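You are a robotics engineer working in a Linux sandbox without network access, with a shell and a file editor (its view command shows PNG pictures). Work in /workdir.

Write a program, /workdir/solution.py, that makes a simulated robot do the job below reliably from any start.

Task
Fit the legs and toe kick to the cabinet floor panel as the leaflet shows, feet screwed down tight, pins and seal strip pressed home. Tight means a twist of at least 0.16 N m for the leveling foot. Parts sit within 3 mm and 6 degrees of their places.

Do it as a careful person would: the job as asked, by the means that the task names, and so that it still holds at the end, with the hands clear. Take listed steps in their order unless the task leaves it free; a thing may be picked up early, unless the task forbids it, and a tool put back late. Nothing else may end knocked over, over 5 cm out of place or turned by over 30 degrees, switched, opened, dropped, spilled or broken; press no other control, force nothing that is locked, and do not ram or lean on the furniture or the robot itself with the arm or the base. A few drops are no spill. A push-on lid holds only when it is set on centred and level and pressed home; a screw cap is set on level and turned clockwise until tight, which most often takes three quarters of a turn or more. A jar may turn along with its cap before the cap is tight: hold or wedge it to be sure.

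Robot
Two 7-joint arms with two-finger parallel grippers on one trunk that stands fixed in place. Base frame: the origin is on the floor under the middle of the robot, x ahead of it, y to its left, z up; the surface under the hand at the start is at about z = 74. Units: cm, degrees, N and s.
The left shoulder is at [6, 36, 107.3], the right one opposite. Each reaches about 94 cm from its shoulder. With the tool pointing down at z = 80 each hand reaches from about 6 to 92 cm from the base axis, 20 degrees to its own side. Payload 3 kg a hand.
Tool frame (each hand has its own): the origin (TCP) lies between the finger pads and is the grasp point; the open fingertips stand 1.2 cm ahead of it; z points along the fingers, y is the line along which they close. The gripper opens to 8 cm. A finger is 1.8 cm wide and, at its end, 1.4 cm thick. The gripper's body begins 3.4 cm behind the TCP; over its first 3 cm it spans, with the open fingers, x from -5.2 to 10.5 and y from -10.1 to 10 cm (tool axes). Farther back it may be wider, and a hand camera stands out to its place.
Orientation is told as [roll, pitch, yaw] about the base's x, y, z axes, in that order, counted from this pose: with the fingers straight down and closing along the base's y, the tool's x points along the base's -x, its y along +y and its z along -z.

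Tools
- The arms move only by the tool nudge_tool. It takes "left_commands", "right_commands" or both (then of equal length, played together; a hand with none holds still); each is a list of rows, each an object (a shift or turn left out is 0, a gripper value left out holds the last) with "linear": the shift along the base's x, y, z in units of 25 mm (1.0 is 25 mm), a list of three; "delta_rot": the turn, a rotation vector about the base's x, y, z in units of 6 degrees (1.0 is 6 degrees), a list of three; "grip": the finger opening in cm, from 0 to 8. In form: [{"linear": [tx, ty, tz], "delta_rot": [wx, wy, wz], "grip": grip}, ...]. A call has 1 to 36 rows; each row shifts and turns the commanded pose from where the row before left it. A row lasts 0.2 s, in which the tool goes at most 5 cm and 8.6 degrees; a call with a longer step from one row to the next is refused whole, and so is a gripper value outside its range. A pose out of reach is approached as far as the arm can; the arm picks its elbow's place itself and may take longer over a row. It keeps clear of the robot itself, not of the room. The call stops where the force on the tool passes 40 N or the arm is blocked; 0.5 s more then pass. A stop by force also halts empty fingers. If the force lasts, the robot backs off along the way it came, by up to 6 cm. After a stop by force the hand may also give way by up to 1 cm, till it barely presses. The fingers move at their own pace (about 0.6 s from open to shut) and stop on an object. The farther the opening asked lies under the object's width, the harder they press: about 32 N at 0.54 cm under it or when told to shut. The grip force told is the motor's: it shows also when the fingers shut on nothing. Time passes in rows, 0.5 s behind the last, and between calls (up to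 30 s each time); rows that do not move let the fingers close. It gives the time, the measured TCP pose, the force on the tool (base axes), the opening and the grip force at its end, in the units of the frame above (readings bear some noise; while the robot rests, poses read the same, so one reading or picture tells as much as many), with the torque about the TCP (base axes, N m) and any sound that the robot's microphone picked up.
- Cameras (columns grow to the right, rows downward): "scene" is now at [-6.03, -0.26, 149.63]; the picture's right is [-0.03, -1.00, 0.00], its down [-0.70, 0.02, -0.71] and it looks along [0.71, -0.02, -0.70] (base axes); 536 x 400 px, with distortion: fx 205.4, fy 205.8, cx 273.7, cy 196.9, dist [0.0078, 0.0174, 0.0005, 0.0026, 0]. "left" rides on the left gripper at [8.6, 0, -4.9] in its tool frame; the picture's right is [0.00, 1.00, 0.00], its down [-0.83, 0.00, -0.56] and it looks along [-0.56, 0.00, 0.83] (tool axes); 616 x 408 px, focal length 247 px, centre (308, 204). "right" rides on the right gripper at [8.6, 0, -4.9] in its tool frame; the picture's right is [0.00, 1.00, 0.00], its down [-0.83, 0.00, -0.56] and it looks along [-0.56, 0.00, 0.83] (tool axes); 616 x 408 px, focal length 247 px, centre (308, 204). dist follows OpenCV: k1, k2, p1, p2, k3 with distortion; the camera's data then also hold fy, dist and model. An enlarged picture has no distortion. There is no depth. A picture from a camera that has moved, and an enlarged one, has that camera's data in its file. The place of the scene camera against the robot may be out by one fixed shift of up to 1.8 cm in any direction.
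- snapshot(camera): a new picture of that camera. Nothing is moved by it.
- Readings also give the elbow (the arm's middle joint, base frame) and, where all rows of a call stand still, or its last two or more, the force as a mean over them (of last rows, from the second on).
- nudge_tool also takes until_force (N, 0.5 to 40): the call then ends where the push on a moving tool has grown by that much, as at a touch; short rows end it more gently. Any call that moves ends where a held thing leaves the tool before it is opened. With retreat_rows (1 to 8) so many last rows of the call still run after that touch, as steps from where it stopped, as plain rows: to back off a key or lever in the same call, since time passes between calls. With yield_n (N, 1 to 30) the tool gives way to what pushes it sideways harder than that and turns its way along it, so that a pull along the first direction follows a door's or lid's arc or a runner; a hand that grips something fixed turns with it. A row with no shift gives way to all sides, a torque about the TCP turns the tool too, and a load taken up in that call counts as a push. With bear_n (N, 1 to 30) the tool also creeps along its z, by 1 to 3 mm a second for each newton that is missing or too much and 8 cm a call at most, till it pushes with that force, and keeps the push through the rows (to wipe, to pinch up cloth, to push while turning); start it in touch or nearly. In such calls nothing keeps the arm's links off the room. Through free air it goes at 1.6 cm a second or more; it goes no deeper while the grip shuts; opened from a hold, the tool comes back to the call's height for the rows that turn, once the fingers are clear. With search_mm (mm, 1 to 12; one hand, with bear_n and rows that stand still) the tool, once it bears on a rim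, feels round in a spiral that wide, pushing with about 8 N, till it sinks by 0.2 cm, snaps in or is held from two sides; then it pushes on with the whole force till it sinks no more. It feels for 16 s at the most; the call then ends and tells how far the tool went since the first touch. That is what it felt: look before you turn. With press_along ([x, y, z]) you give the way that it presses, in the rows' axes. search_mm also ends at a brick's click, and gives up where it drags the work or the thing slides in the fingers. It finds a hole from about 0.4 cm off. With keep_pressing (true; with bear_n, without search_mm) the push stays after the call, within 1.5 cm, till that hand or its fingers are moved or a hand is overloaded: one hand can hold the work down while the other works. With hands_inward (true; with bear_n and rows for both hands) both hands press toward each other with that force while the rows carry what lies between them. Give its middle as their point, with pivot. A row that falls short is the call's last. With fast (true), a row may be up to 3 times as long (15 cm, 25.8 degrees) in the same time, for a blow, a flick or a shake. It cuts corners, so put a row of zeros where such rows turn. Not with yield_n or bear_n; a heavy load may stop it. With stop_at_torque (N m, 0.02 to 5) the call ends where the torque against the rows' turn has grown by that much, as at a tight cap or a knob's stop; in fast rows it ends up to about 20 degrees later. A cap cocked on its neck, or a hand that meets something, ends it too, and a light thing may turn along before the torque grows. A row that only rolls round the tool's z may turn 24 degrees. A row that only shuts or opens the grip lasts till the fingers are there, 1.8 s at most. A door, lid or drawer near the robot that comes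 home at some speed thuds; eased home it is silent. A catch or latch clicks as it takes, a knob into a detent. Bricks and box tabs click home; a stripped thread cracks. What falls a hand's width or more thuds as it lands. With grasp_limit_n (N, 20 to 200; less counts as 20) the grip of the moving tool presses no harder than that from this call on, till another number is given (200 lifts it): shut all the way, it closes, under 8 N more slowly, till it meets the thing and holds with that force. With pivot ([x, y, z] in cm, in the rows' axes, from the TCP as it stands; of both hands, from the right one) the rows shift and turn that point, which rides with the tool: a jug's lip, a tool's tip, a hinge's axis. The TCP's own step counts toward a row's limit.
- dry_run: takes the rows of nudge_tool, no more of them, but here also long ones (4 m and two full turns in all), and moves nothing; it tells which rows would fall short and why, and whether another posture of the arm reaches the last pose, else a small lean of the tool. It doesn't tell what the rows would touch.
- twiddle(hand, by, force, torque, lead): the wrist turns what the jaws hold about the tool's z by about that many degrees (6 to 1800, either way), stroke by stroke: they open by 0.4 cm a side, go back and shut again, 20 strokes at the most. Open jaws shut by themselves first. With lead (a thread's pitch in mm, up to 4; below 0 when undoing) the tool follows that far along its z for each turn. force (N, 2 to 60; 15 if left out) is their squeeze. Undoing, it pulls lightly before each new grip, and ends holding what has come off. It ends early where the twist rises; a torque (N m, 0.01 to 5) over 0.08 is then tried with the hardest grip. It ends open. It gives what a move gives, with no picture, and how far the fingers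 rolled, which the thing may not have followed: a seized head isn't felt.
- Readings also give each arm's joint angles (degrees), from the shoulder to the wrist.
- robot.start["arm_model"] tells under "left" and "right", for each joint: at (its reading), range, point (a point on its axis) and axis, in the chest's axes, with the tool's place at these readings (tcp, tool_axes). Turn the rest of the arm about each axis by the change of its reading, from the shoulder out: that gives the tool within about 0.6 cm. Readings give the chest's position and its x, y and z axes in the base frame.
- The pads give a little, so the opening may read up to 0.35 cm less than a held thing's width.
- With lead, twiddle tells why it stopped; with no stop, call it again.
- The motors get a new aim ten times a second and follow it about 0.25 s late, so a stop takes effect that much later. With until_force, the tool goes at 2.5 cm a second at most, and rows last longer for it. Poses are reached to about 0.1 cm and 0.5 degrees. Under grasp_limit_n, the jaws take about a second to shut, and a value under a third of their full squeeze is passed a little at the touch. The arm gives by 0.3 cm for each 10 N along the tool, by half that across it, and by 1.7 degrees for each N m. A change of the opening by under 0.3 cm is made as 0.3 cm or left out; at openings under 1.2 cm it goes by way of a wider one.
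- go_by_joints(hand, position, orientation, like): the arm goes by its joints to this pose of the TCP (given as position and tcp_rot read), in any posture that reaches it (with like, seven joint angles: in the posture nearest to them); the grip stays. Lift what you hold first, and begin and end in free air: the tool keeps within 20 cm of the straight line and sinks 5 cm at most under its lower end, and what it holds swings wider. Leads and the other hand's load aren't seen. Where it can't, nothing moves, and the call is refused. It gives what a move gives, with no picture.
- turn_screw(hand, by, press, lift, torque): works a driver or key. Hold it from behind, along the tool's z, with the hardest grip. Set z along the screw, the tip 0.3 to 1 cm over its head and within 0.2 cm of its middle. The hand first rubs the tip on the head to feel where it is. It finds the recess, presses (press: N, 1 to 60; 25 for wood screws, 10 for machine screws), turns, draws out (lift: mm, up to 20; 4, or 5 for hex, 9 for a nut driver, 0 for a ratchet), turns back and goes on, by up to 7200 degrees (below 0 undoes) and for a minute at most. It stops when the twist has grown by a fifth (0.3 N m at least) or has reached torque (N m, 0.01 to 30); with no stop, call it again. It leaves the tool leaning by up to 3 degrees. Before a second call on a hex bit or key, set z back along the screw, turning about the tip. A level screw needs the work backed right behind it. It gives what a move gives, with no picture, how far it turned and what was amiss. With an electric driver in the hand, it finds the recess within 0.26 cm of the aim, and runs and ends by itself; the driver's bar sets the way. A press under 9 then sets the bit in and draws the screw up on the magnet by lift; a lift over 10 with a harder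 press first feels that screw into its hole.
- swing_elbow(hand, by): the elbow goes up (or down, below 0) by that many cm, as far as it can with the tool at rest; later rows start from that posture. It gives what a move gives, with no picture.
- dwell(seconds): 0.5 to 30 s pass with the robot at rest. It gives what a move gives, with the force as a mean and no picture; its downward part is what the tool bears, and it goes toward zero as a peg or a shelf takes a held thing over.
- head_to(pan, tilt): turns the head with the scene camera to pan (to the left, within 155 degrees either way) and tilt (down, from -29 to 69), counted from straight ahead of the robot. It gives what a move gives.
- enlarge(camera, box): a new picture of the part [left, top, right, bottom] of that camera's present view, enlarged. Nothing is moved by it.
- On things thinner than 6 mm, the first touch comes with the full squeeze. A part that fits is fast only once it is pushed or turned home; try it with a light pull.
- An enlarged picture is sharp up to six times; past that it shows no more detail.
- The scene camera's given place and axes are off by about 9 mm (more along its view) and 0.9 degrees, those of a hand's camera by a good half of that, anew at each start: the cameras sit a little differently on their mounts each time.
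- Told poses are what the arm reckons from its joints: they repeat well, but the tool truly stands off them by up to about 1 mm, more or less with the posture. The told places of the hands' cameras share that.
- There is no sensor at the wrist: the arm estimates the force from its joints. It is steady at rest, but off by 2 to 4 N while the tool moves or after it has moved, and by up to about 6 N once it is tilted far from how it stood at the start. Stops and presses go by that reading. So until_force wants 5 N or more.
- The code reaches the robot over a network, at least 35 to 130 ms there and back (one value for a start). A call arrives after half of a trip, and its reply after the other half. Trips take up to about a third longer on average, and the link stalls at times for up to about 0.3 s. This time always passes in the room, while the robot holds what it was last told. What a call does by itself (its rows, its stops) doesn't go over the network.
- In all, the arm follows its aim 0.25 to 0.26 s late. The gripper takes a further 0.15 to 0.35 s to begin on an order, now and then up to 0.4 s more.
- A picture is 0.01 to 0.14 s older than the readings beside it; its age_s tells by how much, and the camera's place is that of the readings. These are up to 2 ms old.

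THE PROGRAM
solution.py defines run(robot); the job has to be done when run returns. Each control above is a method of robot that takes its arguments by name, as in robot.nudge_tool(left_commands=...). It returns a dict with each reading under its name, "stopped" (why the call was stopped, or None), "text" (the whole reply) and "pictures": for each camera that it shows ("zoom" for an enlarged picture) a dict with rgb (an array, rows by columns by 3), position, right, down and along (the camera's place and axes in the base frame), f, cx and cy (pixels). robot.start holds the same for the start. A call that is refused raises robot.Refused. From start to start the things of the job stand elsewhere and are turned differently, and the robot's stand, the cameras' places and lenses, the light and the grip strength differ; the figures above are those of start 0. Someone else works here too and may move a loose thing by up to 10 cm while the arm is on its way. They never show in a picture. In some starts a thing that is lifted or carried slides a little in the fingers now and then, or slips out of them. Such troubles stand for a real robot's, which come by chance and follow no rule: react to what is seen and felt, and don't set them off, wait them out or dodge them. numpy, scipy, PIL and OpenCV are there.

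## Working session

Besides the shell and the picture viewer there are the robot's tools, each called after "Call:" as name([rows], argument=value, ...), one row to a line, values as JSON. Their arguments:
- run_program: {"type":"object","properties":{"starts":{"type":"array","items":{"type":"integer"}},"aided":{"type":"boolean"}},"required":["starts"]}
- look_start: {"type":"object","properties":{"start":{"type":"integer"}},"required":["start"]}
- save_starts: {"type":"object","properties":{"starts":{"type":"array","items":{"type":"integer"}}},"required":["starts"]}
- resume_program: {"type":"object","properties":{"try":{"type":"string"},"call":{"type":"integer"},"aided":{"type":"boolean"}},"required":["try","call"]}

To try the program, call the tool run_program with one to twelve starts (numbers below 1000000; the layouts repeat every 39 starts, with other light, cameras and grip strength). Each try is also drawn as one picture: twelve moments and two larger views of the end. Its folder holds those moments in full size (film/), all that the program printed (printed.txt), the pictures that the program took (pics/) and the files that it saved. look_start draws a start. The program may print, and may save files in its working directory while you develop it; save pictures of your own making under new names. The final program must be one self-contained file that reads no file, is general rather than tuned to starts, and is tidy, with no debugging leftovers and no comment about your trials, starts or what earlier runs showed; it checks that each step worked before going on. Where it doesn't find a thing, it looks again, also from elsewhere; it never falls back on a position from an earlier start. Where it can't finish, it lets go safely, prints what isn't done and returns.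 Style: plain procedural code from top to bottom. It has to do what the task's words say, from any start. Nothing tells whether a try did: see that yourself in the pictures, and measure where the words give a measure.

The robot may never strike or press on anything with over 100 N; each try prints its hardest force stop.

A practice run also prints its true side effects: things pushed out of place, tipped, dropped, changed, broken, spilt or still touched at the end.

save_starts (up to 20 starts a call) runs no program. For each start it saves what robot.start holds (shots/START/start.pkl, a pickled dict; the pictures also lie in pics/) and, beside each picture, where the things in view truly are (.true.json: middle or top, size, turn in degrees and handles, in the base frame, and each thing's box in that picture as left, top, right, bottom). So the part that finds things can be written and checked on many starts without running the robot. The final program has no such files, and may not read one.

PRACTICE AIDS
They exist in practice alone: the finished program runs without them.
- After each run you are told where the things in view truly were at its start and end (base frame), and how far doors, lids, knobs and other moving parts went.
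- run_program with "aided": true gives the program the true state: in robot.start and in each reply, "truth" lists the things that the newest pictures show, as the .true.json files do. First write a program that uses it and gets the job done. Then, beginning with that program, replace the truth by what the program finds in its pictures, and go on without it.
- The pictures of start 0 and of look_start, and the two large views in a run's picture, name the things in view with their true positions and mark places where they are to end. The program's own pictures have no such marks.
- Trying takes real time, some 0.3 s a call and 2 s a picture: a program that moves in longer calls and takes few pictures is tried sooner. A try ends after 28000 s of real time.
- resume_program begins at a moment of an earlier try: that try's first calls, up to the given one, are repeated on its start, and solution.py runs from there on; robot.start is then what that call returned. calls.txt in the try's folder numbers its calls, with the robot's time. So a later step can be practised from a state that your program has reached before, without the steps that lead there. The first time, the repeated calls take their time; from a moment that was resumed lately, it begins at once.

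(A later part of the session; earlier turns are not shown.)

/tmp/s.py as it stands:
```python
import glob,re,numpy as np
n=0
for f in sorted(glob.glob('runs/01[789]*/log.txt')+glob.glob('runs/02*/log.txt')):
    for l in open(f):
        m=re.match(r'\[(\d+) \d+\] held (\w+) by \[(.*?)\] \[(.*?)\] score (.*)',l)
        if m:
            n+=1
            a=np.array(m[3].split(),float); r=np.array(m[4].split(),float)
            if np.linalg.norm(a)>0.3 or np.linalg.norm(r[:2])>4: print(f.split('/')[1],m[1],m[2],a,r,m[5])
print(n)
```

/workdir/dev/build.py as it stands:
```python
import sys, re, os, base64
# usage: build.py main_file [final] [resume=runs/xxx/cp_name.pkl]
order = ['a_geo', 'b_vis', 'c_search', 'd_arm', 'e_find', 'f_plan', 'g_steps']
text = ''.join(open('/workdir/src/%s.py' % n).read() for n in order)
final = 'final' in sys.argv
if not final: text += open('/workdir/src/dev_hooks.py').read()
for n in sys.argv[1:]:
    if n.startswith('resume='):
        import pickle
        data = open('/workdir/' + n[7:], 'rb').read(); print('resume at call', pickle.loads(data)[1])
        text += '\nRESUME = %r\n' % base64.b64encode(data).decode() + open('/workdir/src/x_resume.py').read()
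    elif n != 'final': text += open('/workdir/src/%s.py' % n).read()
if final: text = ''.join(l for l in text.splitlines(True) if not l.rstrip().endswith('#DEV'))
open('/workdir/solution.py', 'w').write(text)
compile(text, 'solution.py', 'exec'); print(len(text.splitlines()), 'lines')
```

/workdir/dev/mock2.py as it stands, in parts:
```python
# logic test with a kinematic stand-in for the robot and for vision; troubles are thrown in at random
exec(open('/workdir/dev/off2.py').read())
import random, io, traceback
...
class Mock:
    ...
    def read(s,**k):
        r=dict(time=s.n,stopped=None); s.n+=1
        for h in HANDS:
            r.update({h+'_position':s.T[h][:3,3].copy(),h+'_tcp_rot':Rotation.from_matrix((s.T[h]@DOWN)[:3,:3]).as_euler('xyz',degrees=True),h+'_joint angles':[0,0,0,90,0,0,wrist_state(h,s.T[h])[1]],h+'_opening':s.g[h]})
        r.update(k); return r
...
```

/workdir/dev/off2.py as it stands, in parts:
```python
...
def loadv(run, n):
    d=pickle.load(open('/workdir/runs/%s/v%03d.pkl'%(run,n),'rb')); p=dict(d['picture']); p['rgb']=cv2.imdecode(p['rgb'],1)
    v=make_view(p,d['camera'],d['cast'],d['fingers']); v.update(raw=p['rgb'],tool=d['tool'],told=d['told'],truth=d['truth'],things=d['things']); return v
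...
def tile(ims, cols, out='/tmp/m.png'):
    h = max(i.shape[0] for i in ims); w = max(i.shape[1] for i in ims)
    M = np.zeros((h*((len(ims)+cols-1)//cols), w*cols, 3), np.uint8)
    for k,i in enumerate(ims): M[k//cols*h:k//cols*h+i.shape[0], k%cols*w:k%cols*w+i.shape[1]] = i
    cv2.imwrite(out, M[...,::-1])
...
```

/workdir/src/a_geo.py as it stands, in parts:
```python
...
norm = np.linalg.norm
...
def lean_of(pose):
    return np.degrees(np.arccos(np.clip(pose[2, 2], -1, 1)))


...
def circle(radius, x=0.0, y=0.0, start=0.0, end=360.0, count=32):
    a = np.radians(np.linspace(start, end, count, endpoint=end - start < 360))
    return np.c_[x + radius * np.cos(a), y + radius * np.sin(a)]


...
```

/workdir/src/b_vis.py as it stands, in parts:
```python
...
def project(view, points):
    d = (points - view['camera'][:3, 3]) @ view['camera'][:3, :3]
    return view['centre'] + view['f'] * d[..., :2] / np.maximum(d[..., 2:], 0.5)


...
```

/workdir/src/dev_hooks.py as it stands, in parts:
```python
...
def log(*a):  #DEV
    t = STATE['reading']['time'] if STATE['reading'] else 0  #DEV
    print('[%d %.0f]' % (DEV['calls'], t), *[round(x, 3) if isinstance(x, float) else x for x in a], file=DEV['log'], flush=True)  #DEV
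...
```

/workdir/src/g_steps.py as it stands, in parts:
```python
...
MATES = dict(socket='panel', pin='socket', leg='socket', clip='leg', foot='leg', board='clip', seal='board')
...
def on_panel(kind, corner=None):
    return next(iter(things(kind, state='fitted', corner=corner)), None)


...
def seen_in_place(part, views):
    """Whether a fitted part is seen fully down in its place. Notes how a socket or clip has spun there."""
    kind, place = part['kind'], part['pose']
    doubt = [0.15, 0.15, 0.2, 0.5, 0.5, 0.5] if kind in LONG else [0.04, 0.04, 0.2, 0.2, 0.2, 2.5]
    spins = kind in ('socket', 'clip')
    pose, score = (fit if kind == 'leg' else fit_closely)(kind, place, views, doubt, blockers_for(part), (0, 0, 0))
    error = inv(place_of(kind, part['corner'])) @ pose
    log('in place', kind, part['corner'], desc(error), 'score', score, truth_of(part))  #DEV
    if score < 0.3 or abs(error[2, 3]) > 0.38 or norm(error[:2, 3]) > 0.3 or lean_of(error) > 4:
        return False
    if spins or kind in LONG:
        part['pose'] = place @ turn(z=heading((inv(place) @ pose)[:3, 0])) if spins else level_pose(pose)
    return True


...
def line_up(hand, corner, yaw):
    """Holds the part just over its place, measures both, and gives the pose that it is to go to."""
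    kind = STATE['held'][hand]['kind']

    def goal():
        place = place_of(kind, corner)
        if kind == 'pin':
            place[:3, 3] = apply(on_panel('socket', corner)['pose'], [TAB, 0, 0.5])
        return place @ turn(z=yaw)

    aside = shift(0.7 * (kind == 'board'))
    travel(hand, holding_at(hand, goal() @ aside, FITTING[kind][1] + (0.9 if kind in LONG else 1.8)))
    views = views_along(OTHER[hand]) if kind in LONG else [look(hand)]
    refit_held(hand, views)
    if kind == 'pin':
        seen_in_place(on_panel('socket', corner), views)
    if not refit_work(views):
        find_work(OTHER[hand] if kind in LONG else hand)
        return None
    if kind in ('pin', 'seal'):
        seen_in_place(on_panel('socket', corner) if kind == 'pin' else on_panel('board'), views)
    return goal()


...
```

```bash
cd /workdir; sed -n '/CHECKPOINT socket3_0/,/CHECKPOINT pin2_0/p' runs/026_start195/log.txt | grep "^\[[0-9 ]*\]     " | cut -c1-150; cat > /tmp/t2.py <<'E'
exec(open('/workdir/dev/off2.py').read())
run='026_start195'
ims=[]
for n in range(34,50):
    v=loadv(run,n); im=v['raw'].copy()
    p=project(v,np.array([[70.0,11.25,77.0]]))[0]
    cv2.circle(im,tuple(p.astype(int)),30,(0,255,0),1)
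    cv2.putText(im,str(n),(5,25),0,0.9,(255,0,255),2)
    ims.append(cv2.resize(im,(400,265),interpolation=cv2.INTER_AREA))
tile(ims,4)
E
python3 /tmp/t2.py
```

```text
[101 234]     . l 15  [65.38 38.13 83.07] [ 0.  -0.1 60.9] F [-0.1 -0.6  1. ] g 5.54 0.1 q [ 11  29 -13 117  11  34  51] 
[102 234]     view 35 left 247.0
[103 235]     . l 3 {'until_force': 12} [65.27 38.01 80.17] [ 0.  -0.1 60.7] F [-0.1 -0.8  0.9] g 5.54 0.0 q [ 10  33 -12 117  12  31  50] 
[104 237]     . l 4 {'until_force': 10} [65.31 38.06 78.6 ] [ 0.  -0.1 60.7] F [0.1 0.  1.2] g 5.54 0.0 q [ 10  35 -11 116  13  30  50] 
[105 238]     . l 1  [65.3  38.08 78.6 ] [ 0.  -0.1 60.7] F [0.1 0.  1.3] g 4.05 43.4 q [ 10  35 -11 116  13  30  50] 
[106 239]     . l 4  [65.29 38.11 81.09] [ 0.  -0.1 60.7] F [-0.2 -0.5  0.3] g 4.05 44.1 q [ 10  32 -12 117  12  32  51] 
[107 245]     . l 27  [ 70.1  -11.17  80.63] [   0.2   -0.1 -119.9] F [0.  0.2 1.2] g 4.03 44.2 q [ 26  72  22  45 -23  66 -77] 
[108 245]     view 36 left 247.0
[109 247]     . l 1 {'until_force': 12} [ 70.16 -11.1   80.16] [  -0.2    1.5 -121.3] F [0.2 0.2 1. ] g 4.03 44.8 q [ 28  73  21  43 -24  67 -78] 
[110 248]     . l 2 {'until_force': 10} [ 70.11 -11.    79.49] [  -0.2    1.6 -121.3] F [-0.5 -0.8  0.8] g 4.03 43.6 q [ 28  74  21  43 -24  67 -78] 
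[111 249]     . l 6 {'until_force': 9} [ 70.16 -11.03  78.26] [  -0.1    1.7 -121.2] F [-0.2 -0.6  4.2] g 4.03 44.2 q [ 28  76  21  41 -24  66 -78] 
[112 251]     . l 1  [ 70.13 -11.02  78.07] [  -0.1    1.7 -121.3] F [ 0.5 -0.4  1. ] g 4.93 0.1 q [ 28  76  21  41 -24  66 -78] 
[113 252]     . l 5  [ 70.12 -11.06  82.57] [  -0.1    1.7 -121.2] F [ 0.3 -0.2  1.4] g 4.93 0.1 q [ 27  70  21  46 -23  68 -77] 
[114 252]     view 37 left 247.0
[115 259]     . l 15  [72.47 22.77 82.52] [  0.   -0.4 -29.7] F [0.3 0.6 1.2] g 2.93 0.1 q [  6  41   6  97  -6  42 -15] 
[116 259]     view 38 left 247.0
[117 260]     . l 3 {'until_force': 12} [72.53 22.54 79.54] [  0.2   0.3 -28.7] F [ 0.5 -1.3  0.7] g 2.93 0.0 q [  7  44   5  95  -6  41 -14] 
[118 262]     . l 4 {'until_force': 10} [72.52 22.6  78.03] [  0.2   0.3 -28.8] F [ 1.1 -0.9  1.4] g 2.93 0.1 q [  7  46   5  95  -6  40 -14] 
[119 263]     . l 1  [72.52 22.59 78.04] [  0.2   0.3 -28.8] F [ 1.4 -0.9  1.8] g 1.37 44.1 q [  7  46   5  95  -6  40 -14] 
[120 264]     . l 4  [72.48 22.59 80.51] [  0.2   0.3 -28.8] F [-0.9 -0.2  0.2] g 1.37 43.7 q [  7  43   5  96  -6  42 -14] 
[121 267]     . l 12  [53.01  7.64 81.28] [  0.1   0.1 -89.6] F [-0.3 -0.4  0.1] g 1.37 44.0 q [ 10  27  20 126 -19  29 -45] 
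[122 267]     view 39 left 247.0
[123 272]     . l 1 {'until_force': 12} [53.01  7.6  80.53] [  0.    0.2 -89.5] F [ 0.2 -0.1  0.4] g 1.37 44.0 q [ 11  28  19 126 -19  28 -45] 
[124 273]     . l 2 {'until_force': 10} [52.88  7.61 80.02] [  0.    0.2 -89.5] F [ 0.5 -0.2  1.6] g 1.37 44.0 q [ 11  29  19 126 -20  28 -44] 
[125 275]     . l 8 {'until_force': 9} [52.89  7.52 78.39] [  0.    0.1 -89.5] F [ 1.4 -1.6  3.3] g 1.37 43.7 q [ 12  31  17 125 -21  26 -44] {'stoppe
[126 277]     . l 1  [53.01  7.52 78.38] [  0.    0.2 -89.6] F [ 0.8 -0.9  1.9] g 2.27 0.1 q [ 12  31  17 125 -21  26 -44] 
[127 278]     . l 5  [52.97  7.47 82.84] [  0.    0.1 -89.5] F [-0.1  0.   0.9] g 2.27 0.0 q [  9  25  21 127 -18  31 -46] 
[128 278]     view 40 left 247.0
[129 282]     . l 1  [52.97  7.45 82.84] [  0.    0.1 -89.5] F [0.  0.  0.9] g 0.0 33.8 q [  9  25  21 127 -18  31 -46] 
[130 283]     . l 2  [52.86  7.58 81.25] [  0.    0.1 -89.5] F [ 0.8 -0.6  1.7] g 0.0 34.0 q [ 10  27  20 127 -19  29 -45] 
[131 284]     . l 4 {'until_force': 10} [52.86  7.63 79.69] [  0.    0.1 -89.5] F [ 0.  -1.1  1.1] g 0.0 34.1 q [ 11  29  18 126 -20  27 -44] 
[132 288]     . l 14 {'until_force': 24} [52.86  7.6  78.78] [ -0.1   0.2 -89.6] F [-1.5  0.6  2.6] g 0.0 33.8 q [ 12  31  18 126 -21  26 -44] {'stopp
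[133 288]     . l 1  [52.81  7.62 81.12] [  0.    0.1 -89.5] F [-0.5  0.   0.6] g 0.0 34.6 q [ 10  27  20 127 -19  29 -45] 
[134 288]     view 41 left 247.0
[135 293]     . l 15  [72.53 28.15 82.45] [ 0.2 -0.3  0.2] F [ 0.6 -0.8  0.2] g 2.9 0.1 q [ 7 40  0 99  0 41  7] 
[136 293]     view 42 left 247.0
[137 295]     . l 3 {'until_force': 12} [72.36 28.1  79.67] [ 0.2 -0.4  0.1] F [-0.1 -0.2  1.7] g 2.9 0.1 q [ 7 42  0 99  0 38  7] 
[138 296]     . l 4 {'until_force': 10} [72.48 28.12 77.94] [0.2 0.1 0.1] F [-1.2 -0.3  2.1] g 2.9 0.1 q [ 7 45  0 97  0 38  7] 
[139 297]     . l 1  [72.47 28.16 77.94] [-0.1  0.5  0.4] F [-0.3 -0.3  0.7] g 1.37 44.2 q [ 7 45  0 97  0 38  7] 
[140 299]     . l 4  [72.49 28.17 80.4 ] [-0.1  0.5  0.4] F [ 1.  -0.9 -0.6] g 1.37 43.9 q [ 7 42  0 98  0 40  7] 
[141 302]     . l 16  [52.9  -7.73 81.32] [  0.    0.1 -75. ] F [-0.6 -1.1  2.3] g 1.37 44.5 q [ 26  39  18 106 -18  39 -21] 
[142 302]     view 43 left 247.0
[143 306]     . l 2 {'until_force': 12} [52.65 -7.67 80.31] [  0.2   0.9 -74.9] F [ 1.4 -0.4  1.1] g 1.37 44.0 q [ 27  40  17 105 -19  39 -20] 
[144 308]     . l 2 {'until_force': 10} [52.63 -7.8  79.96] [  0.2   0.9 -75. ] F [ 0.8 -0.8  1.4] g 1.37 43.9 q [ 27  40  17 105 -19  38 -20] 
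[145 310]     . l 9 {'until_force': 9} [52.66 -7.74 78.86] [  0.2   0.9 -75. ] F [1.  0.6 2.2] g 1.37 44.2 q [ 27  41  16 105 -19  38 -20] {'stopped':
[146 311]     . l 3 {'until_force': 12} [53.08 -7.61 79.  ] [  0.1   1.  -75. ] F [-1.7 -0.3  1.3] g 1.37 44.3 q [ 27  42  16 104 -19  38 -20] 
[147 313]     . l 5 {'until_force': 9} [53.06 -7.64 78.28] [  0.2   1.  -75. ] F [-0.1  0.4  2.9] g 1.37 44.5 q [ 27  42  16 104 -19  37 -20] {'stoppe
[148 314]     . l 1  [53.19 -7.63 78.29] [  0.2   1.  -75. ] F [ 0.  -0.7  2.3] g 2.27 0.0 q [ 27  42  16 104 -19  37 -20] 
[149 316]     . l 5  [53.09 -7.69 82.85] [  0.2   0.9 -75. ] F [ 0.  -1.1  0.2] g 2.27 0.0 q [ 26  37  18 105 -18  41 -21] 
[150 316]     view 44 left 247.0
[151 319]     . l 1  [53.09 -7.68 82.82] [  0.2   0.9 -75. ] F [-0.1 -0.6  0.9] g 0.0 33.9 q [ 26  37  18 105 -18  41 -21] 
[152 321]     . l 3  [53.11 -7.72 81.2 ] [ -0.4   0.  -89.7] F [-0.5 -0.3  1.9] g 0.0 33.7 q [ 23  40  20 105 -20  40 -34] 
[153 322]     . l 4 {'until_force': 10} [53.09 -7.65 79.61] [ -0.4   0.  -89.6] F [-0.9 -0.5  1.6] g 0.0 33.7 q [ 24  41  20 104 -21  38 -34] 
[154 325]     . l 13 {'until_force': 24} [53.15 -7.71 78.78] [ -0.1  -0.1 -89.6] F [-4.4  3.5 21.9] g 0.0 33.8 q [ 24  42  19 104 -21  37 -34] {'heard
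[155 326]     . l 1  [53.02 -7.51 80.09] [ -0.4   0.  -89.6] F [0.1 0.3 1.5] g 0.0 34.1 q [ 24  41  20 105 -21  38 -34] 
[156 326]     view 45 left 247.0
```

View /tmp/m.png

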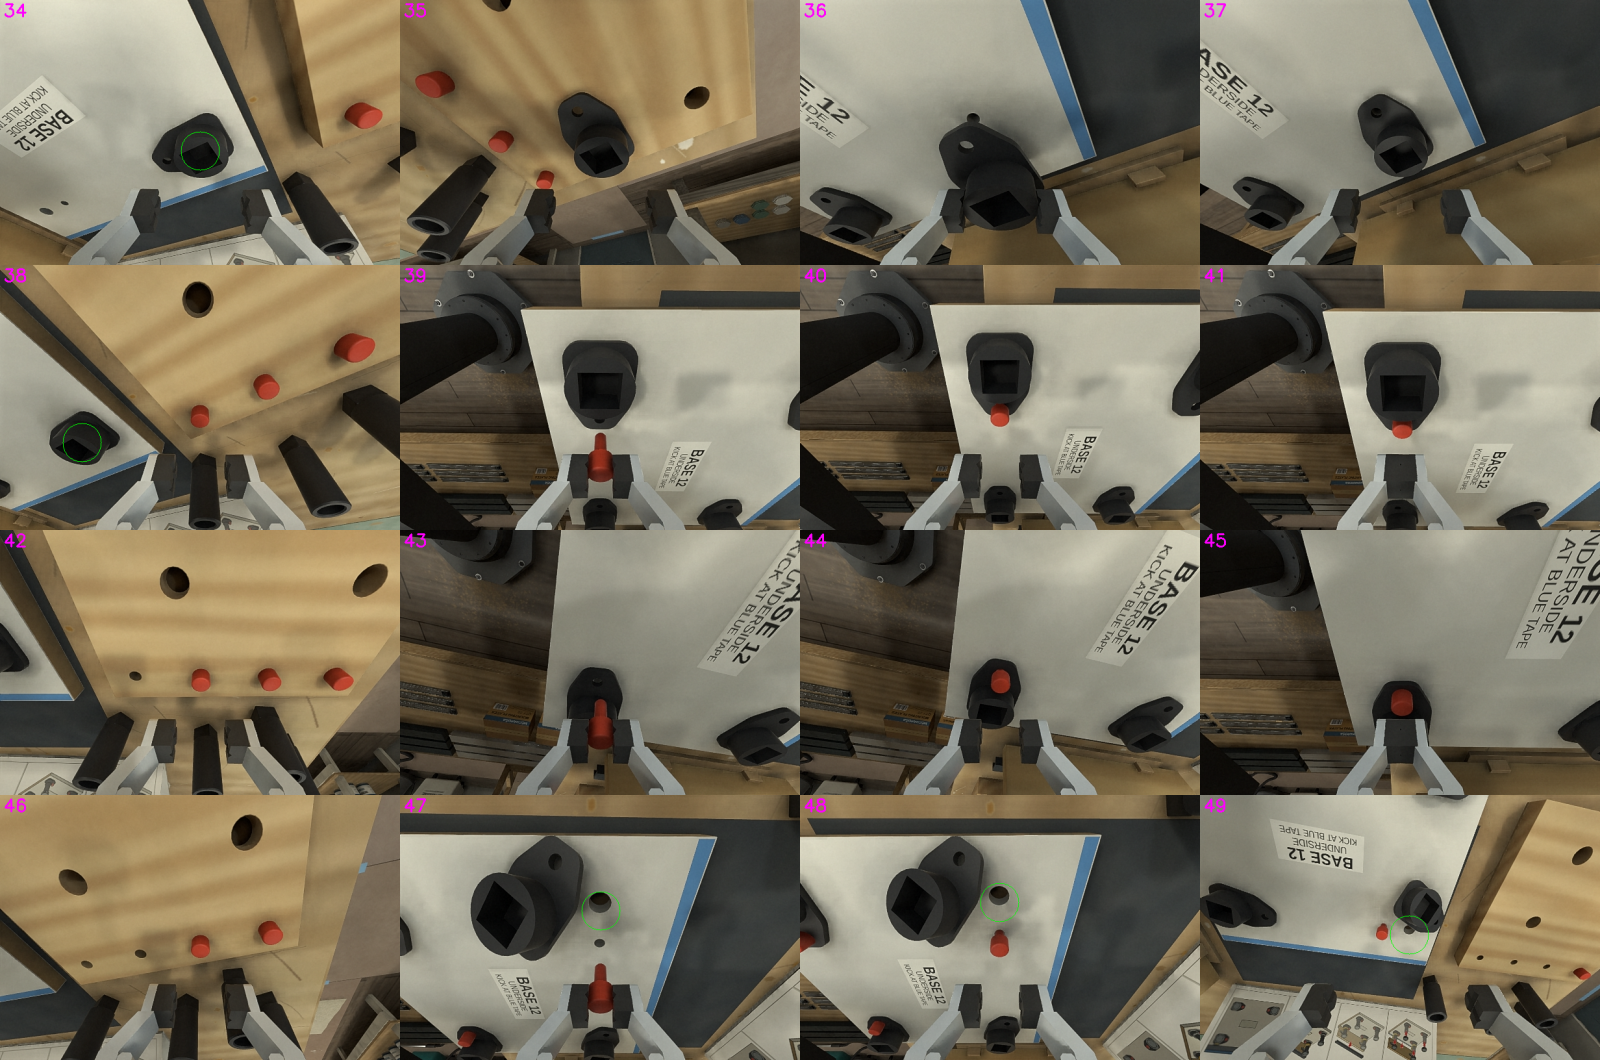

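```bash
cd /workdir; awk '/^\[203 /{p=1} p' runs/026_start195/log.txt | grep -v "^\[[0-9 ]*\]     " | grep -v "refit work\|dry\|stage one\|\] search \|lowered\|searched\|held socket" | cut -c1-150 | awk 'NR>=1' | head -120
```

```text
[214 503] TROUBLE the socket did not go into its place
[215 504] CHECKPOINT socket2_2 call 215
[221 518] found again socket [64.22  0.82 76.92] yaw -120.1 lean 0.4 0.742 None
[221 518] choose socket left cost 0.1 [64.2  0.8 78.9 14.9 -0.3 -0.2  0. ] [70.2 11.1 77.8 45.1  0.  -0.   0. ] open 5.55 at [0. 0. 2.]
[223 551] refit socket by [-0.011  0.01  -0.045] [0.5 0.3 0.4] score 0.764
[252 631] TROUBLE the socket did not go into its place
[253 633] CHECKPOINT socket2_3 call 253
[259 642] found again socket [65.53  1.02 76.91] yaw -119.3 lean 0.2 0.739 None
[259 642] choose socket left cost 0.285 [  65.5    1.    78.9 -119.3   -0.2   -0.1    0. ] [ 70.4  11.1  77.8 -90.2   0.   -0.    0. ] open 5.55 at [0
[261 678] refit socket by [-0.004  0.107  0.044] [ 0.4 -0.1 -0.3] score 0.777
[272 704] poked [0.045 0.761 0.658]
[275 707] in place socket 2 [-0.04  0.1  -0.32] yaw 20.4 lean 0.4 score 0.304 None
[275 707] CHECKPOINT pin2_1 call 275
[276 707] in place socket 2 [-0.15  0.08 -0.27] yaw 178.8 lean 0.3 score 0.297 None
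[280 719] in place socket 2 [-0.14  0.32 -0.34] yaw -166.8 lean 0.3 score 0.321 None
[280 719] TROUBLE the socket does not sit in its place
[281 724] CHECKPOINT socket2_4 call 281
[287 735] found again socket [70.43 11.22 76.51] yaw -88.7 lean 16.9 0.78 None
[287 735] choose socket left cost 0.622 [ 70.6  11.8  78.4  60.9 -16.4   4.1   0. ] [70.5 11.  77.8 59.9  0.  -0.   0. ] open 5.55 at [0. 0. 2.]
[290 768] refit socket by [ 0.037  0.002 -0.037] [-0.2  0.  -0.1] score 0.752
[319 852] TROUBLE the socket did not go into its place
[320 854] CHECKPOINT socket2_5 call 320
[326 864] found again socket [65.31  0.73 77.03] yaw -118.3 lean 15.7 0.75 None
[326 864] choose socket left cost 0.827 [65.   0.4 79.  45.5  0.5 -0.5  0. ] [ 70.5  11.2  77.7  74.1 -14.4   4.1   0. ] open 5.55 at [-0.1   0.03  1.
[329 897] refit socket by [ 0.028  0.007 -0.017] [-0.   0.2  0.2] score 0.699
[340 924] poked [0.341 0.589 0.546]
[343 928] in place socket 2 [-0.13  0.01  0.11] yaw 176.5 lean 0.6 score 0.282 None
[347 937] in place socket 2 [-0.17  0.37 -0.32] yaw -173.0 lean 0.3 score 0.292 None
[347 937] TROUBLE the socket does not sit in its place
[348 942] CHECKPOINT socket2_6 call 348
[354 953] found again socket [70.62 11.19 76.52] yaw -92.2 lean 17.1 0.817 None
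[354 953] choose socket left cost 0.657 [  70.7   11.7   78.5 -104.3   -2.1    0.5    0. ] [  70.6   10.9   77.7 -102.2   14.7   -3.2    0. ] open 5.5
[357 989] refit socket by [-0.026  0.036 -0.021] [ 0.1 -0.2 -0.1] score 0.744
[386 1073] TROUBLE the socket did not go into its place
[387 1075] CHECKPOINT socket2_7 call 387
[393 1088] found again socket [65.06  1.13 76.94] yaw -90.3 lean 0.2 0.762 None
[393 1088] choose socket left cost 0.384 [ 65.1   1.1  79.3 -60.3  -0.    0.2   0. ] [ 70.6  11.   78.1 -60.5   0.   -0.    0. ] open 5.55 at [0.   0.
[395 1122] refit socket by [-0.048  0.043  0.035] [ 0.4 -0.4 -0.3] score 0.772
[406 1153] poked [-0.113  0.698  0.705]
[409 1156] in place socket 2 [-0.13  0.03  0.2 ] yaw 89.8 lean 0.1 score 0.25 None
[413 1165] in place socket 2 [-0.28  0.12 -0.07] yaw 12.0 lean 0.1 score 0.342 None
[413 1165] CHECKPOINT pin2_2 call 413
[414 1165] in place socket 2 [-0.04 -0.08  0.7 ] yaw -0.2 lean 0.4 score 0.352 None
[418 1178] in place socket 2 [-0.17  0.07 -0.34] yaw -8.6 lean 0.2 score 0.354 None
[422 1192] pressed 24 0.555
[426 1199] pressed 38 0.565
[428 1200] in place pin 2 [-0.02 -0.01 -0.62] yaw 15.0 lean 0.0 score 0.145 None
[432 1209] in place pin 2 [ 0.06 -0.02  0.01] yaw 14.9 lean 0.1 score 0.143 None
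[432 1209] TROUBLE the pin does not sit in its place
[433 1212] CHECKPOINT pin2_3 call 433
[470 1305] found again pin [71.03  7.31 75.52] yaw -74.9 lean 12.1 0.561 None
[470 1305] TROUBLE the pin lies where no hand can get at it
[470 1305] CHECKPOINT pin2_4 call 470
[508 1415] found again pin [70.89  6.77 75.96] yaw -0.3 lean 18.0 0.678 None
[508 1415] choose pin left cost 1.362 [ 70.9   7.1  77.8 -92.   -3.    0.1   0. ] [ 70.9   7.1  78.6 -93.   15.   -0.8   0. ] open 2.9 at [-0.01 -0.23
[512 1428] refit pin by [-0.155  0.549 -0.111] [-0.7 -0.1  0.1] score 0.253
[512 1428] TROUBLE the pin is not where it was
[513 1429] CHECKPOINT pin2_5 call 513
[550 1520] found again pin [71.31  7.44 76.24] yaw -140.0 lean 70.5 0.567 None
[550 1520] choose pin left cost 4.579 [70.4  6.5 77.8 45.3  0.4 -0.4  0. ] [62.1 -0.9 78.2 31.8  0.3 -0.4  0. ] open 2.9 at [-0.97 -0.03  1.78]
[553 1535] refit pin by [0.115 0.429 0.057] [-0.1  0.  -1.6] score 0.219
[553 1535] TROUBLE the pin is not where it was
[554 1537] CHECKPOINT pin2_6 call 554
[591 1633] found again pin [70.48  6.47 76.7 ] yaw -0.9 lean 81.0 0.457 None
[591 1633] shove pin left 0 [  67.2    8.2   78.1 -120.     0.    -0.     0. ] [ 3.464 -2.     0.   ]
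[596 1660] CHECKPOINT pin2_7 call 596
[596 1660] unwind left [ 162.1  -69.6 -117.8   82.   -63.9   67.7  -66.4]
[604 1680] found again pin [72.69  6.1  76.18] yaw 0.5 lean 3.0 0.483 None
[605 1680] in place socket 2 [0.01 0.02 0.15] yaw 151.1 lean 0.1 score 0.336 None
[605 1680] TROUBLE the pin stands beside its socket's tab
[606 1689] CHECKPOINT pin2_8 call 606
[612 1700] found again pin [72.68  6.1  76.24] yaw 0.8 lean 1.6 0.462 None
[624 1736] choose pin left cost 0.551 [ 72.7   6.1  77.6 -44.2   1.4   0.6  -0. ] [ 70.    7.5  78.1 -90.4   0.   -0.    0. ] open 2.9 at [0.  0.  1.4
[626 1739] refit pin by [-0.175  0.042 -0.027] [-0.1 -0.2 -0.1] score 0.084
[626 1739] TROUBLE the pin is not where it was
[627 1741] CHECKPOINT pin2_9 call 627
[645 1781] found again pin [70.04  7.47 76.03] yaw 1.3 lean 7.5 0.486 None
[645 1781] choose pin left cost 1.871 [ 70.3   6.9  77.8 -73.9   4.9   5.6  -0. ] [ 70.1   7.   78.6 -90.3   0.   -0.    0. ] open 2.9 at [ 0.12 -0.43
[647 1797] refit pin by [-0.051 -0.036  0.006] [ 0.2 -0.1 -0.1] score 0.191
[647 1797] TROUBLE the pin is not where it was
[648 1799] CHECKPOINT pin2_10 call 648
[666 1845] found again pin [70.07  7.45 76.19] yaw 0.7 lean 1.8 0.4 None
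[666 1845] choose pin left cost 1.701 [  70.     7.1   77.6 -104.2   -1.3    1.2    0. ] [ 70.1   7.   78.1 -90.3   0.   -0.    0. ] open 2.9 at [-0.1
[668 1854] refit pin by [-0.075 -0.261  0.031] [ 0.5 -0.6 -0. ] score 0.119
[668 1854] TROUBLE the pin is not where it was
[669 1856] CHECKPOINT pin2_11 call 669
[681 1886] found again pin [70.62  7.87 76.53] yaw -135.1 lean 75.0 0.422 None
[681 1886] shove pin right 0 [ 67.1   8.   78.4  90.  -10.6 -10.6   0. ] [6. 0. 0.]
[686 1922] CHECKPOINT pin2_12 call 686
[693 1940] found again pin [70.08  7.46 76.22] yaw -2.2 lean 1.3 0.743 None
[693 1940] choose pin left cost 1.967 [69.8  7.  77.6 57.7  1.3  0.1 -0. ] [69.9  7.1 78.1 59.6  0.  -0.   0. ] open 2.9 at [-0.22 -0.39  1.4 ]
[695 1953] refit pin by [ 0.005  0.017 -0.051] [-2.   1.3 -0.1] score 0.791
[701 1961] held pin by [ 0.332 -0.076  0.534] [ -1.3 -37.3  -3.5] score 0.543
[701 1961] in place socket 2 [0.   0.02 0.08] yaw -3.0 lean 0.0 score 0.013 None
[707 1979] TROUBLE the panel was not found again
[709 1986] TROUBLE the pin slipped out of the fingers
[710 1988] CHECKPOINT pin2_13 call 710
[716 1999] found again pin [80.49 10.6  74.92] yaw 137.6 lean 91.1 0.607 None
[716 1999] choose pin left cost 5.836 [  80.2   10.5   75.9 -105.2   10.4   -1.7    0. ] [  61.9    1.3   77.5 -120.6    9.6   -4.5    0. ] open 4.35 
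[718 2015] refit pin by [ 0.08   0.089 -0.043] [ 0.1  1.7 -1.2] score 0.776
[727 2035] real 3148.484 cpu 660.867 left [('pin', 2), ('pin', 3), ('leg', 3), ('leg', 2), ('leg', 1), ('leg', 0), ('clip', 2), ('clip', 3), ('foot', 
```

```bash
cd /workdir; python3 - <<'E'
import re,glob,numpy as np,collections
S=collections.defaultdict(list); spins=collections.defaultdict(list)
for f in sorted(glob.glob('runs/02[356]_*/log.txt')+glob.glob('runs/019_*/log.txt')):
    if '026_start195' in f: continue
    L=open(f).read().splitlines(); cp=''
    for i,l in enumerate(L):
        m=re.search(r'CHECKPOINT (\w+)',l)
        if m: cp=m[1]
        m=re.search(r'in place (\w+) (\w+) \[(.*?)\] yaw (\S+) lean (\S+) score (\S+)',l)
        if m:
            tag=m[1]+('@'+re.match('[a-z]+',cp)[0] if not cp.startswith(m[1]) else '')
            S[tag].append((float(m[6]),f[5:17],l[:10],np.array(m[3].split(),float)))
        m=re.search(r'\] spin (\S+) lowered',l)
        if m: spins[cp[3]].append(float(m[1]))
for k,v in S.items():
    s=np.array([x[0] for x in v]); e=np.array([x[3] for x in v])
    print(k,len(v),np.percentile(s,[0,1,5,50]).round(2),'xy',np.percentile(np.linalg.norm(e[:,:2],axis=1),[50,99,100]).round(2),'z',np.percentile(abs(e[:,2]),[50,99,100]).round(2),[(x[0],x[1],x[2]) for x in sorted(v,key=lambda x:x[0])[:2]])
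for k,v in spins.items(): print(k,len(v),np.sort(np.abs(v))[::-1][:12].round(1))
E
```

```text
socket 164 [0.6  0.62 0.63 0.68] xy [0.03 0.11 0.16] z [0.04 0.13 0.17] [(0.604, '026_start202', '[74 180] i'), (0.615, '023_start20/', '[74 173] i')]
socket@pin 418 [0.3  0.52 0.56 0.66] xy [0.04 0.27 0.32] z [0.04 0.16 0.47] [(0.3, '023_start23/', '[166 342] '), (0.322, '023_start120', '[125 279] ')]
pin 164 [0.58 0.6  0.66 0.81] xy [0.03 0.08 0.15] z [0.04 0.08 0.09] [(0.58, '023_start26/', '[134 287] '), (0.6, '019_start7/l', '[137 314] ')]
leg 164 [0.46 0.53 0.58 0.69] xy [0.03 0.08 0.09] z [0.02 0.3  0.35] [(0.463, '019_start40/', '[270 578] '), (0.52, '025_start177', '[226 475] ')]
clip 81 [0.45 0.49 0.53 0.64] xy [0.03 0.1  0.11] z [0.08 0.25 0.27] [(0.448, '026_start204', '[286 556] '), (0.495, '026_start199', '[271 542] ')]
foot 160 [0.57 0.62 0.65 0.73] xy [0.02 0.05 0.06] z [0.02 0.05 0.06] [(0.571, '026_start201', '[346 1074]'), (0.615, '026_start199', '[345 1075]')]
clip@board 81 [0.39 0.41 0.43 0.51] xy [0.06 0.14 0.14] z [0.21 0.38 0.39] [(0.394, '026_start199', '[351 1099]'), (0.412, '026_start203', '[350 1081]')]
board 40 [0.68 0.69 0.71 0.77] xy [0.04 0.13 0.14] z [0.04 0.14 0.14] [(0.679, '026_start204', '[374 1147]'), (0.701, '023_start20/', '[374 1121]')]
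board@seal 41 [0.71 0.72 0.72 0.79] xy [0.06 0.21 0.21] z [0.1  0.19 0.19] [(0.712, '026_start204', '[386 1180]'), (0.722, '025_start171', '[382 1163]')]
seal 40 [0.67 0.67 0.68 0.75] xy [0.05 0.09 0.09] z [0.04 0.14 0.15] [(0.666, '025_start170', '[410 1257]'), (0.679, '019_start13/', '[407 1261]')]
socket@leg 3 [0.68 0.68 0.68 0.69] xy [0.07 0.09 0.09] z [0.1  0.14 0.14] [(0.683, '023_start23/', '[310 661] '), (0.69, '023_start130', '[529 992] ')]
0 41 [16.3 15.4 14.5 12.1 11.1  8.1  5.1  2.9  2.8  2.5  2.5  2.3]
1 47 [51.7 50.5 49.9 49.8 48.4 47.8 47.6 15.3 15.  14.3 13.6 13.5]
2 41 [18.8 15.2 15.  14.9 14.3 12.4  8.   5.6  4.7  3.1  2.5  2.2]
3 41 [18.2 15.4 14.9 14.7 14.5 14.3 12.4  6.6  5.7  4.8  4.7  3.5]
```

```bash
cd /workdir; grep -h "^\[166 342\]\|^\[17[0-3] .*in place" runs/023_start23/log.txt | grep -v "     " | cut -c1-120; grep -h "^\[125 279\]\|^\[13[0-2] .*in place" runs/023_start120/log.txt | grep -v "     "| cut -c1-120; python3 - <<'E'
import re,glob,numpy as np
rows=[]
for f in sorted(glob.glob('/workdir/runs/02[356]_*/log.txt')+glob.glob('/workdir/runs/019_*/log.txt')):
    if '026_start195' in f: continue
    cp=''
    for l in open(f):
        m=re.search(r'CHECKPOINT (\w+)',l)
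        if m: cp=m[1]
        m=re.search(r'in place (\w+) (\w+) \[(.*?)\] yaw (\S+) lean (\S+) score (\S+)',l)
        if m:
            e=np.array(m[3].split(),float)
            if float(m[6])<0.45 and m[1]!='clip' or np.linalg.norm(e[:2])>0.22 or abs(e[2])>0.29: print(f[14:26],cp,l[:100].strip())
E
```

```text
[166 342] held pin by [-0.017 -0.088  0.03 ] [ 0.3 -0.2  0.5] score 0.759
[166 342] in place socket 2 [0.05 0.07 0.47] yaw 4.1 lean 0.4 score 0.3 None
[166 342] refit work by [ 0.264 -0.262  0.18 ] [-0.   0.  -0.1] score 0.583
[166 342] in place socket 2 [-0.04  0.01  0.05] yaw 0.6 lean 0.2 score 0.699 None
[125 279] held pin by [-0.018 -0.058  0.011] [-0.1 -0.1  0.1] score 0.848
[125 279] in place socket 0 [-0.09  0.   -0.04] yaw 5.2 lean 0.5 score 0.322 None
[125 279] refit work by [ 0.221  0.042 -0.082] [-0.  -0.  -0.4] score 0.521
[125 279] in place socket 0 [-0.08 -0.03  0.12] yaw 0.5 lean 0.1 score 0.717 None
019_start12/ boardNone_0 [366 1122] in place clip 2 [0.06 0.13 0.39] yaw 1.5 lean 0.3 score 0.536 ('toe kick clip', [70.8, 11
019_start15/ pin0_0 [124 283] in place socket 0 [-0.23  0.22 -0.06] yaw 11.8 lean 0.5 score 0.685 ('leg socket', [53.1,
019_start15/ pin2_0 [168 357] in place socket 2 [0.21 0.16 0.15] yaw 1.2 lean 0.4 score 0.692 ('leg socket', [70.0, 10.2
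019_start15/ boardNone_0 [348 1082] in place clip 2 [0.06 0.06 0.32] yaw -0.9 lean 0.3 score 0.569 ('toe kick clip', [70.7, 1
019_start19/ boardNone_0 [346 1092] in place clip 2 [0.05 0.08 0.38] yaw -2.0 lean 0.3 score 0.523 ('toe kick clip', [70.2, 1
019_start3/l pin0_0 [123 288] in place socket 0 [-0.2   0.19  0.03] yaw -0.0 lean 0.1 score 0.708 ('leg socket', [52.7,
019_start3/l boardNone_0 [366 1202] in place clip 2 [0.05 0.12 0.37] yaw -1.6 lean 0.3 score 0.612 ('toe kick clip', [70.2, 1
019_start40/ boardNone_0 [386 1222] in place clip 2 [0.07 0.09 0.32] yaw -3.4 lean 0.3 score 0.585 ('toe kick clip', [70.7, 1
019_start8/l pin0_0 [123 290] in place socket 0 [ 0.13 -0.26  0.12] yaw -10.5 lean 0.4 score 0.698 ('leg socket', [52.9,
019_start8/l pin2_0 [167 364] in place socket 2 [-0.17 -0.18 -0.01] yaw 0.3 lean 0.3 score 0.674 ('leg socket', [70.1, 9
019_start8/l boardNone_0 [346 1052] in place clip 2 [0.02 0.14 0.35] yaw -1.0 lean 0.3 score 0.569 ('toe kick clip', [70.9, 1
019_start9/l boardNone_0 [346 1074] in place clip 2 [0.04 0.13 0.35] yaw -1.6 lean 0.4 score 0.54 ('toe kick clip', [70.4, 11
023_start120 pin0_0 [125 279] in place socket 0 [-0.09  0.   -0.04] yaw 5.2 lean 0.5 score 0.322 None
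023_start130 pin1_1 [252 445] in place socket 1 [-0.21 -0.14  0.06] yaw 49.8 lean 0.1 score 0.536 None
023_start130 pin1_2 [361 600] in place socket 1 [-0.18 -0.13  0.09] yaw 51.8 lean 0.2 score 0.563 None
023_start130 boardNone_0 [686 1764] in place clip 2 [0.03 0.09 0.31] yaw -1.9 lean 0.3 score 0.531 None
023_start20/ boardNone_0 [352 1073] in place clip 3 [-0.   -0.08  0.31] yaw -0.1 lean 0.3 score 0.525 None
023_start21/ pin1_1 [159 349] in place socket 1 [ 0.06  0.22 -0.03] yaw -1.3 lean 0.2 score 0.556 None
023_start23/ pin0_0 [124 273] in place socket 0 [-0.17  0.17 -0.01] yaw -14.4 lean 0.1 score 0.694 None
023_start23/ pin2_0 [166 342] in place socket 2 [0.05 0.07 0.47] yaw 4.1 lean 0.4 score 0.3 None
023_start23/ pin3_0 [185 374] in place socket 3 [-0.01  0.15  0.33] yaw 0.3 lean 0.2 score 0.521 None
023_start24/ pin0_0 [123 265] in place socket 0 [-0.2   0.18  0.07] yaw -0.2 lean 0.1 score 0.645 None
023_start25/ boardNone_0 [344 1063] in place clip 2 [0.03 0.13 0.35] yaw 0.2 lean 0.5 score 0.521 None
025_start170 pin0_0 [123 285] in place socket 0 [-0.2   0.13  0.11] yaw 0.2 lean 0.1 score 0.643 None
025_start174 boardNone_0 [343 1080] in place clip 2 [0.03 0.11 0.32] yaw -0.5 lean 0.4 score 0.53 None
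025_start178 boardNone_0 [345 1097] in place clip 2 [0.06 0.13 0.38] yaw 0.6 lean 0.4 score 0.558 None
026_start196 boardNone_0 [351 1083] in place clip 2 [0.03 0.12 0.38] yaw -1.7 lean 0.3 score 0.606 None
026_start197 leg1_0 [245 469] in place leg 1 [-0.   -0.05  0.34] yaw -91.7 lean 0.4 score 0.808 None
026_start199 leg0_0 [256 505] in place leg 0 [-0.03  0.05  0.35] yaw 179.1 lean 0.4 score 0.75 None
026_start200 boardNone_0 [351 1087] in place clip 3 [-0.01 -0.09  0.35] yaw -4.4 lean 0.3 score 0.487 None
026_start202 pin2_0 [164 344] in place socket 2 [-0.13 -0.29 -0.01] yaw 0.2 lean 0.3 score 0.734 None
026_start202 boardNone_0 [346 1068] in place clip 2 [0.03 0.1  0.31] yaw 0.1 lean 0.4 score 0.574 None
026_start203 pin0_0 [122 273] in place socket 0 [-0.16  0.18  0.03] yaw -2.8 lean 0.1 score 0.685 None
```

```bash
cd /workdir; python3 - <<'E'
p='/workdir/src/g_steps.py'
s=open(p).read()
old='''    if kind in ('pin', 'seal'):
        seen_in_place(on_panel('socket', corner) if kind == 'pin' else on_panel('board'), views)
    return goal()
'''
new='''    if kind in ('pin', 'seal') and not seen_in_place(on_panel(MATES[kind], corner), views):
        return None
    return goal()
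'''
assert old in s; s=s.replace(old,new)
old='''    """Holds the part just over its place, measures both, and gives the pose that it is to go to."""'''
new='''    """Holds the part just over its place, measures both, and gives the pose to go to; None if something is amiss."""'''
assert old in s; s=s.replace(old,new)
old='''    if score < 0.3 or abs(error[2, 3]) > 0.38 or norm(error[:2, 3]) > 0.3 or lean_of(error) > 4:
        return False
'''
new='''    off = abs(error[2, 3]) > 0.38 or norm(error[:2, 3]) > 0.3 or lean_of(error) > 4
    if off or score < (0.3 if kind == 'clip' else 0.42):
        return False
'''
assert old in s; s=s.replace(old,new)
open(p,'w').write(s)
E
cat src/x_resume.py; python3 dev/build.py h_main resume=runs/026_start195/cp_pin2_0.pkl; sed -n 154,158p runs/026_start195/calls.txt | cut -c1-150
```

```text
_run = run
def run(robot):
    global get_ready
    resume(robot)
    bias = dict(STATE['bias']); offset = dict(STATE['offset'])
    for t in things(): t.setdefault('barred', []); t.setdefault('missed', [])
    def get_ready(): STATE['bias'], STATE['offset'] = bias, offset
    class R:
        Refused = robot.Refused
        start = dict(STATE['reading'], pictures={h: dict(position=[0,0,0], right=[1,0,0], down=[0,1,0], along=[0,0,1]) for h in HANDS})
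        def __getattr__(self, n): return getattr(robot, n)
    _run(R())
resume at call 156
1962 lines
154 325.1 s nudge_tool
155 325.9 s nudge_tool
156 325.9 s snapshot
157 330.3 s nudge_tool
158 330.4 s snapshot
```

Call:
resume_program(try="026_start195", call=156, aided=true)

```text
start 195: the program ran to its end; ended at 1402 s after 307 calls; force stops 0; side effects: none; picture: runs/027_start195/film.png
truly, at the start (base frame, cm): cabinet floor panel middle [69.0, -1.8, 74.9], turned -91.0 degrees; leg socket middle [57.3, 36.9, 77.1], turned -89.0 degrees; cabinet leg middle [86.1, 39.8, 77.6], turned -75.0 degrees; leg socket middle [57.5, 25.4, 77.1], turned -89.0 degrees; cabinet leg middle [80.3, 35.9, 77.6], turned -95.0 degrees; leg socket middle [65.3, 37.0, 77.1], turned -89.0 degrees; cabinet leg middle [84.1, 29.0, 77.6], turned -58.0 degrees; leg socket middle [65.5, 25.5, 77.1], turned -89.0 degrees; cabinet leg middle [81.8, 18.0, 77.6], turned -57.0 degrees; toe kick clip middle [76.3, -32.8, 75.7], turned -88.0 degrees; toe kick clip middle [86.4, -40.0, 75.7], turned -77.0 degrees; toe kick board middle [72.7, -22.1, 78.7], turned 0.0 degrees; locking pin middle [72.3, 39.3, 76.3], turned -89.0 degrees; leveling foot middle [59.0, -36.2, 76.3], turned -90.0 degrees; locking pin middle [72.3, 33.8, 76.3], turned -89.0 degrees; leveling foot middle [59.0, -44.4, 76.3], turned -90.0 degrees
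truly, at the end (base frame, cm): cabinet floor panel middle [62.6, 0.1, 74.9], turned -89.0 degrees; leg socket middle [53.2, -10.1, 76.3], turned 89.0 degrees; cabinet leg middle [53.1, 11.2, 79.9], turned -92.0 degrees; leg socket middle [53.1, 10.0, 76.3], turned -91.0 degrees; cabinet leg middle [70.1, 11.3, 79.9], turned -92.0 degrees; leg socket middle [70.2, -9.9, 76.3], turned 89.0 degrees; cabinet leg middle [53.2, -11.2, 79.9], turned -93.0 degrees; leg socket middle [70.1, 10.2, 76.3], turned -91.0 degrees; cabinet leg middle [70.2, -11.1, 79.9], turned -92.0 degrees; toe kick clip middle [70.7, 11.3, 79.7], turned -90.0 degrees; toe kick clip middle [70.9, -11.0, 79.7], turned -90.0 degrees; toe kick board middle [74.0, 0.0, 79.9], turned -90.0 degrees; locking pin middle [70.2, -7.5, 76.0], turned -123.0 degrees; leveling foot middle [70.1, 11.3, 83.2], turned -152.0 degrees; locking pin middle [70.1, 7.7, 76.0], turned -84.0 degrees; leveling foot middle [70.2, -11.1, 83.2], turned 111.0 degrees
the socket does not sit in its place
Done.
```

```bash
cd /workdir; grep -v "^\[[0-9 ]*\]     " runs/027_start195/log.txt | grep -v "refit work\|dry\|stage one\|\] search " | cut -c1-170 | head -32; grep -h "in place board\|in place seal" runs/027_start195/log.txt | cut -c1-170
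```

```text
[156 326] CHECKPOINT pin2_0 call 156
[156 326] choose pin left cost 0.54 [ 72.4  33.7  78.  -13.6   0.   -0.    0. ] [ 70.    7.6  78.1 -89.7   0.   -0.    0. ] open 2.9 at [0.  0.  1.4]
[158 330] refit pin by [-0.055 -0.011 -0.021] [0.1 0.2 0.2] score 0.869
[164 339] held pin by [-0.006 -0.034  0.001] [-0.1 -0.3 -0.1] score 0.777
[164 339] in place socket 2 [ 0.05  0.05 -0.19] yaw -137.6 lean 0.2 score 0.096 ('locking pin', [70.1, 7.8, 79.7], -165.0, 0, [78.2, 81.2])
[164 339] in place socket 2 [ 0.06  0.07 -0.12] yaw -50.0 lean 0.1 score 0.096 ('locking pin', [70.1, 7.8, 79.7], -165.0, 0, [78.2, 81.2])
[166 344] held pin by [-0.02  -0.014 -0.002] [-0.1 -0.1 -0.2] score 0.781
[166 344] in place socket 2 [ 0.02  0.   -0.02] yaw -31.1 lean 0.0 score 0.093 ('locking pin', [70.1, 7.7, 79.7], -166.0, 0, [78.2, 81.2])
[166 344] in place socket 2 [-0.02 -0.    0.05] yaw -137.1 lean 0.1 score 0.09 ('locking pin', [70.1, 7.7, 79.7], -166.0, 0, [78.2, 81.2])
[168 349] held pin by [-0.009 -0.038 -0.001] [-0.   0.2 -0.1] score 0.81
[168 349] in place socket 2 [ 0.03 -0.01 -0.02] yaw -142.7 lean 0.1 score 0.108 ('locking pin', [70.1, 7.6, 79.6], -165.0, 1, [78.1, 81.1])
[168 349] in place socket 2 [-0.09 -0.03 -0.3 ] yaw -95.4 lean 0.1 score 0.088 ('locking pin', [70.1, 7.6, 79.6], -165.0, 1, [78.1, 81.1])
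[177 369] in place socket 2 [-0.06  0.02 -0.28] yaw -1.4 lean 0.6 score 0.135 ('leg socket', [66.1, 12.3, 77.3], 55.0, 32, [74.0, 80.6])
[181 381] in place socket 2 [-0.04 -0.03 -0.05] yaw -138.5 lean 0.3 score 0.174 ('leg socket', [66.1, 12.3, 77.3], 55.0, 32, [74.0, 80.6])
[181 381] TROUBLE the socket does not sit in its place
[182 386] CHECKPOINT socket2_0 call 182
[188 398] found again socket [65.62 11.   77.12] yaw 54.9 lean 31.8 0.782 ('leg socket', [66.1, 12.3, 77.3], 55.0, 32, [74.0, 80.6])
[194 439] found again pin [72.32 33.62 76.59] yaw 1.9 lean 3.4 0.831 ('locking pin', [72.3, 33.8, 76.3], -90.0, 0, [74.8, 77.8])
[194 439] choose socket left cost 1.378 [ 65.   11.9  78.8 -40.  -26.  -18.2   0. ] [  69.9   11.3   77.8 -187.8    0.    -0.     0. ] open 5.55 at [0. 0. 2.]
[197 448] refit socket by [-0.042 -0.04  -0.019] [ 0.4 -0.2 -0.6] score 0.687
[203 460] held socket by [ 0.033 -0.014  0.048] [-0.4 -0.2 -0.3] score 0.735
[206 465] lowered [ 0.061 -0.023  0.051] [-0. -0. -0.]
[209 468] in place socket 2 [0.   0.04 0.04] yaw 0.3 lean 0.2 score 0.793 ('leg socket', [70.0, 10.2, 76.3], -89.0, 0, [74.7, 78.0])
[209 468] CHECKPOINT pin2_1 call 209
[209 468] choose pin left cost 0.686 [  72.4   33.7   78.  -148.1   -1.8    2.9    0. ] [  69.9    7.7   78.1 -104.7    0.    -0.     0. ] open 2.9 at [0.  0.  1.4]
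[211 473] refit pin by [-0.089  0.049 -0.092] [ 2.3 -3.   0.3] score 0.784
[217 481] held pin by [ 0.005 -0.048  0.069] [ 0.  -0.1  0.3] score 0.788
[217 481] in place socket 2 [ 0.03 -0.01  0.04] yaw 0.5 lean 0.1 score 0.718 ('leg socket', [70.0, 10.2, 76.3], -89.0, 0, [74.7, 78.0])
[217 481] in place socket 2 [-0.03  0.02  0.07] yaw 0.5 lean 0.1 score 0.717 ('leg socket', [70.0, 10.2, 76.3], -89.0, 0, [74.7, 78.0])
[220 489] spin -0.46 lowered [-0.018 -0.017  0.579]
[223 492] in place socket 2 [-0.05  0.01  0.09] yaw 0.5 lean 0.2 score 0.706 ('leg socket', [70.0, 10.2, 76.3], -89.0, 0, [74.7, 78.0])
[227 502] pressed 24 0.14
[424 1288] in place board None [-0.02 -0.05  0.09] yaw 0.0 lean 0.1 score 0.809 ('toe kick board', [74.0, 0.0, 79.9], -90.0, 0, [75.8, 84.1])
[436 1321] in place board None [ 0.04 -0.06  0.05] yaw 0.2 lean 0.2 score 0.823 ('toe kick board', [74.0, 0.0, 79.9], -90.0, 0, [75.8, 84.1])
[462 1390] in place seal None [-0.03 -0.02  0.03] yaw 179.9 lean 0.3 score 0.785 ('toe kick board', [74.0, 0.0, 79.9], -90.0, 0, [75.8, 84.1])
```

```bash
cd /workdir; python3 dev/build.py h_main; rm -rf runs/01[0-8]_*/v*.pkl.tmp
```

```text
1947 lines
```

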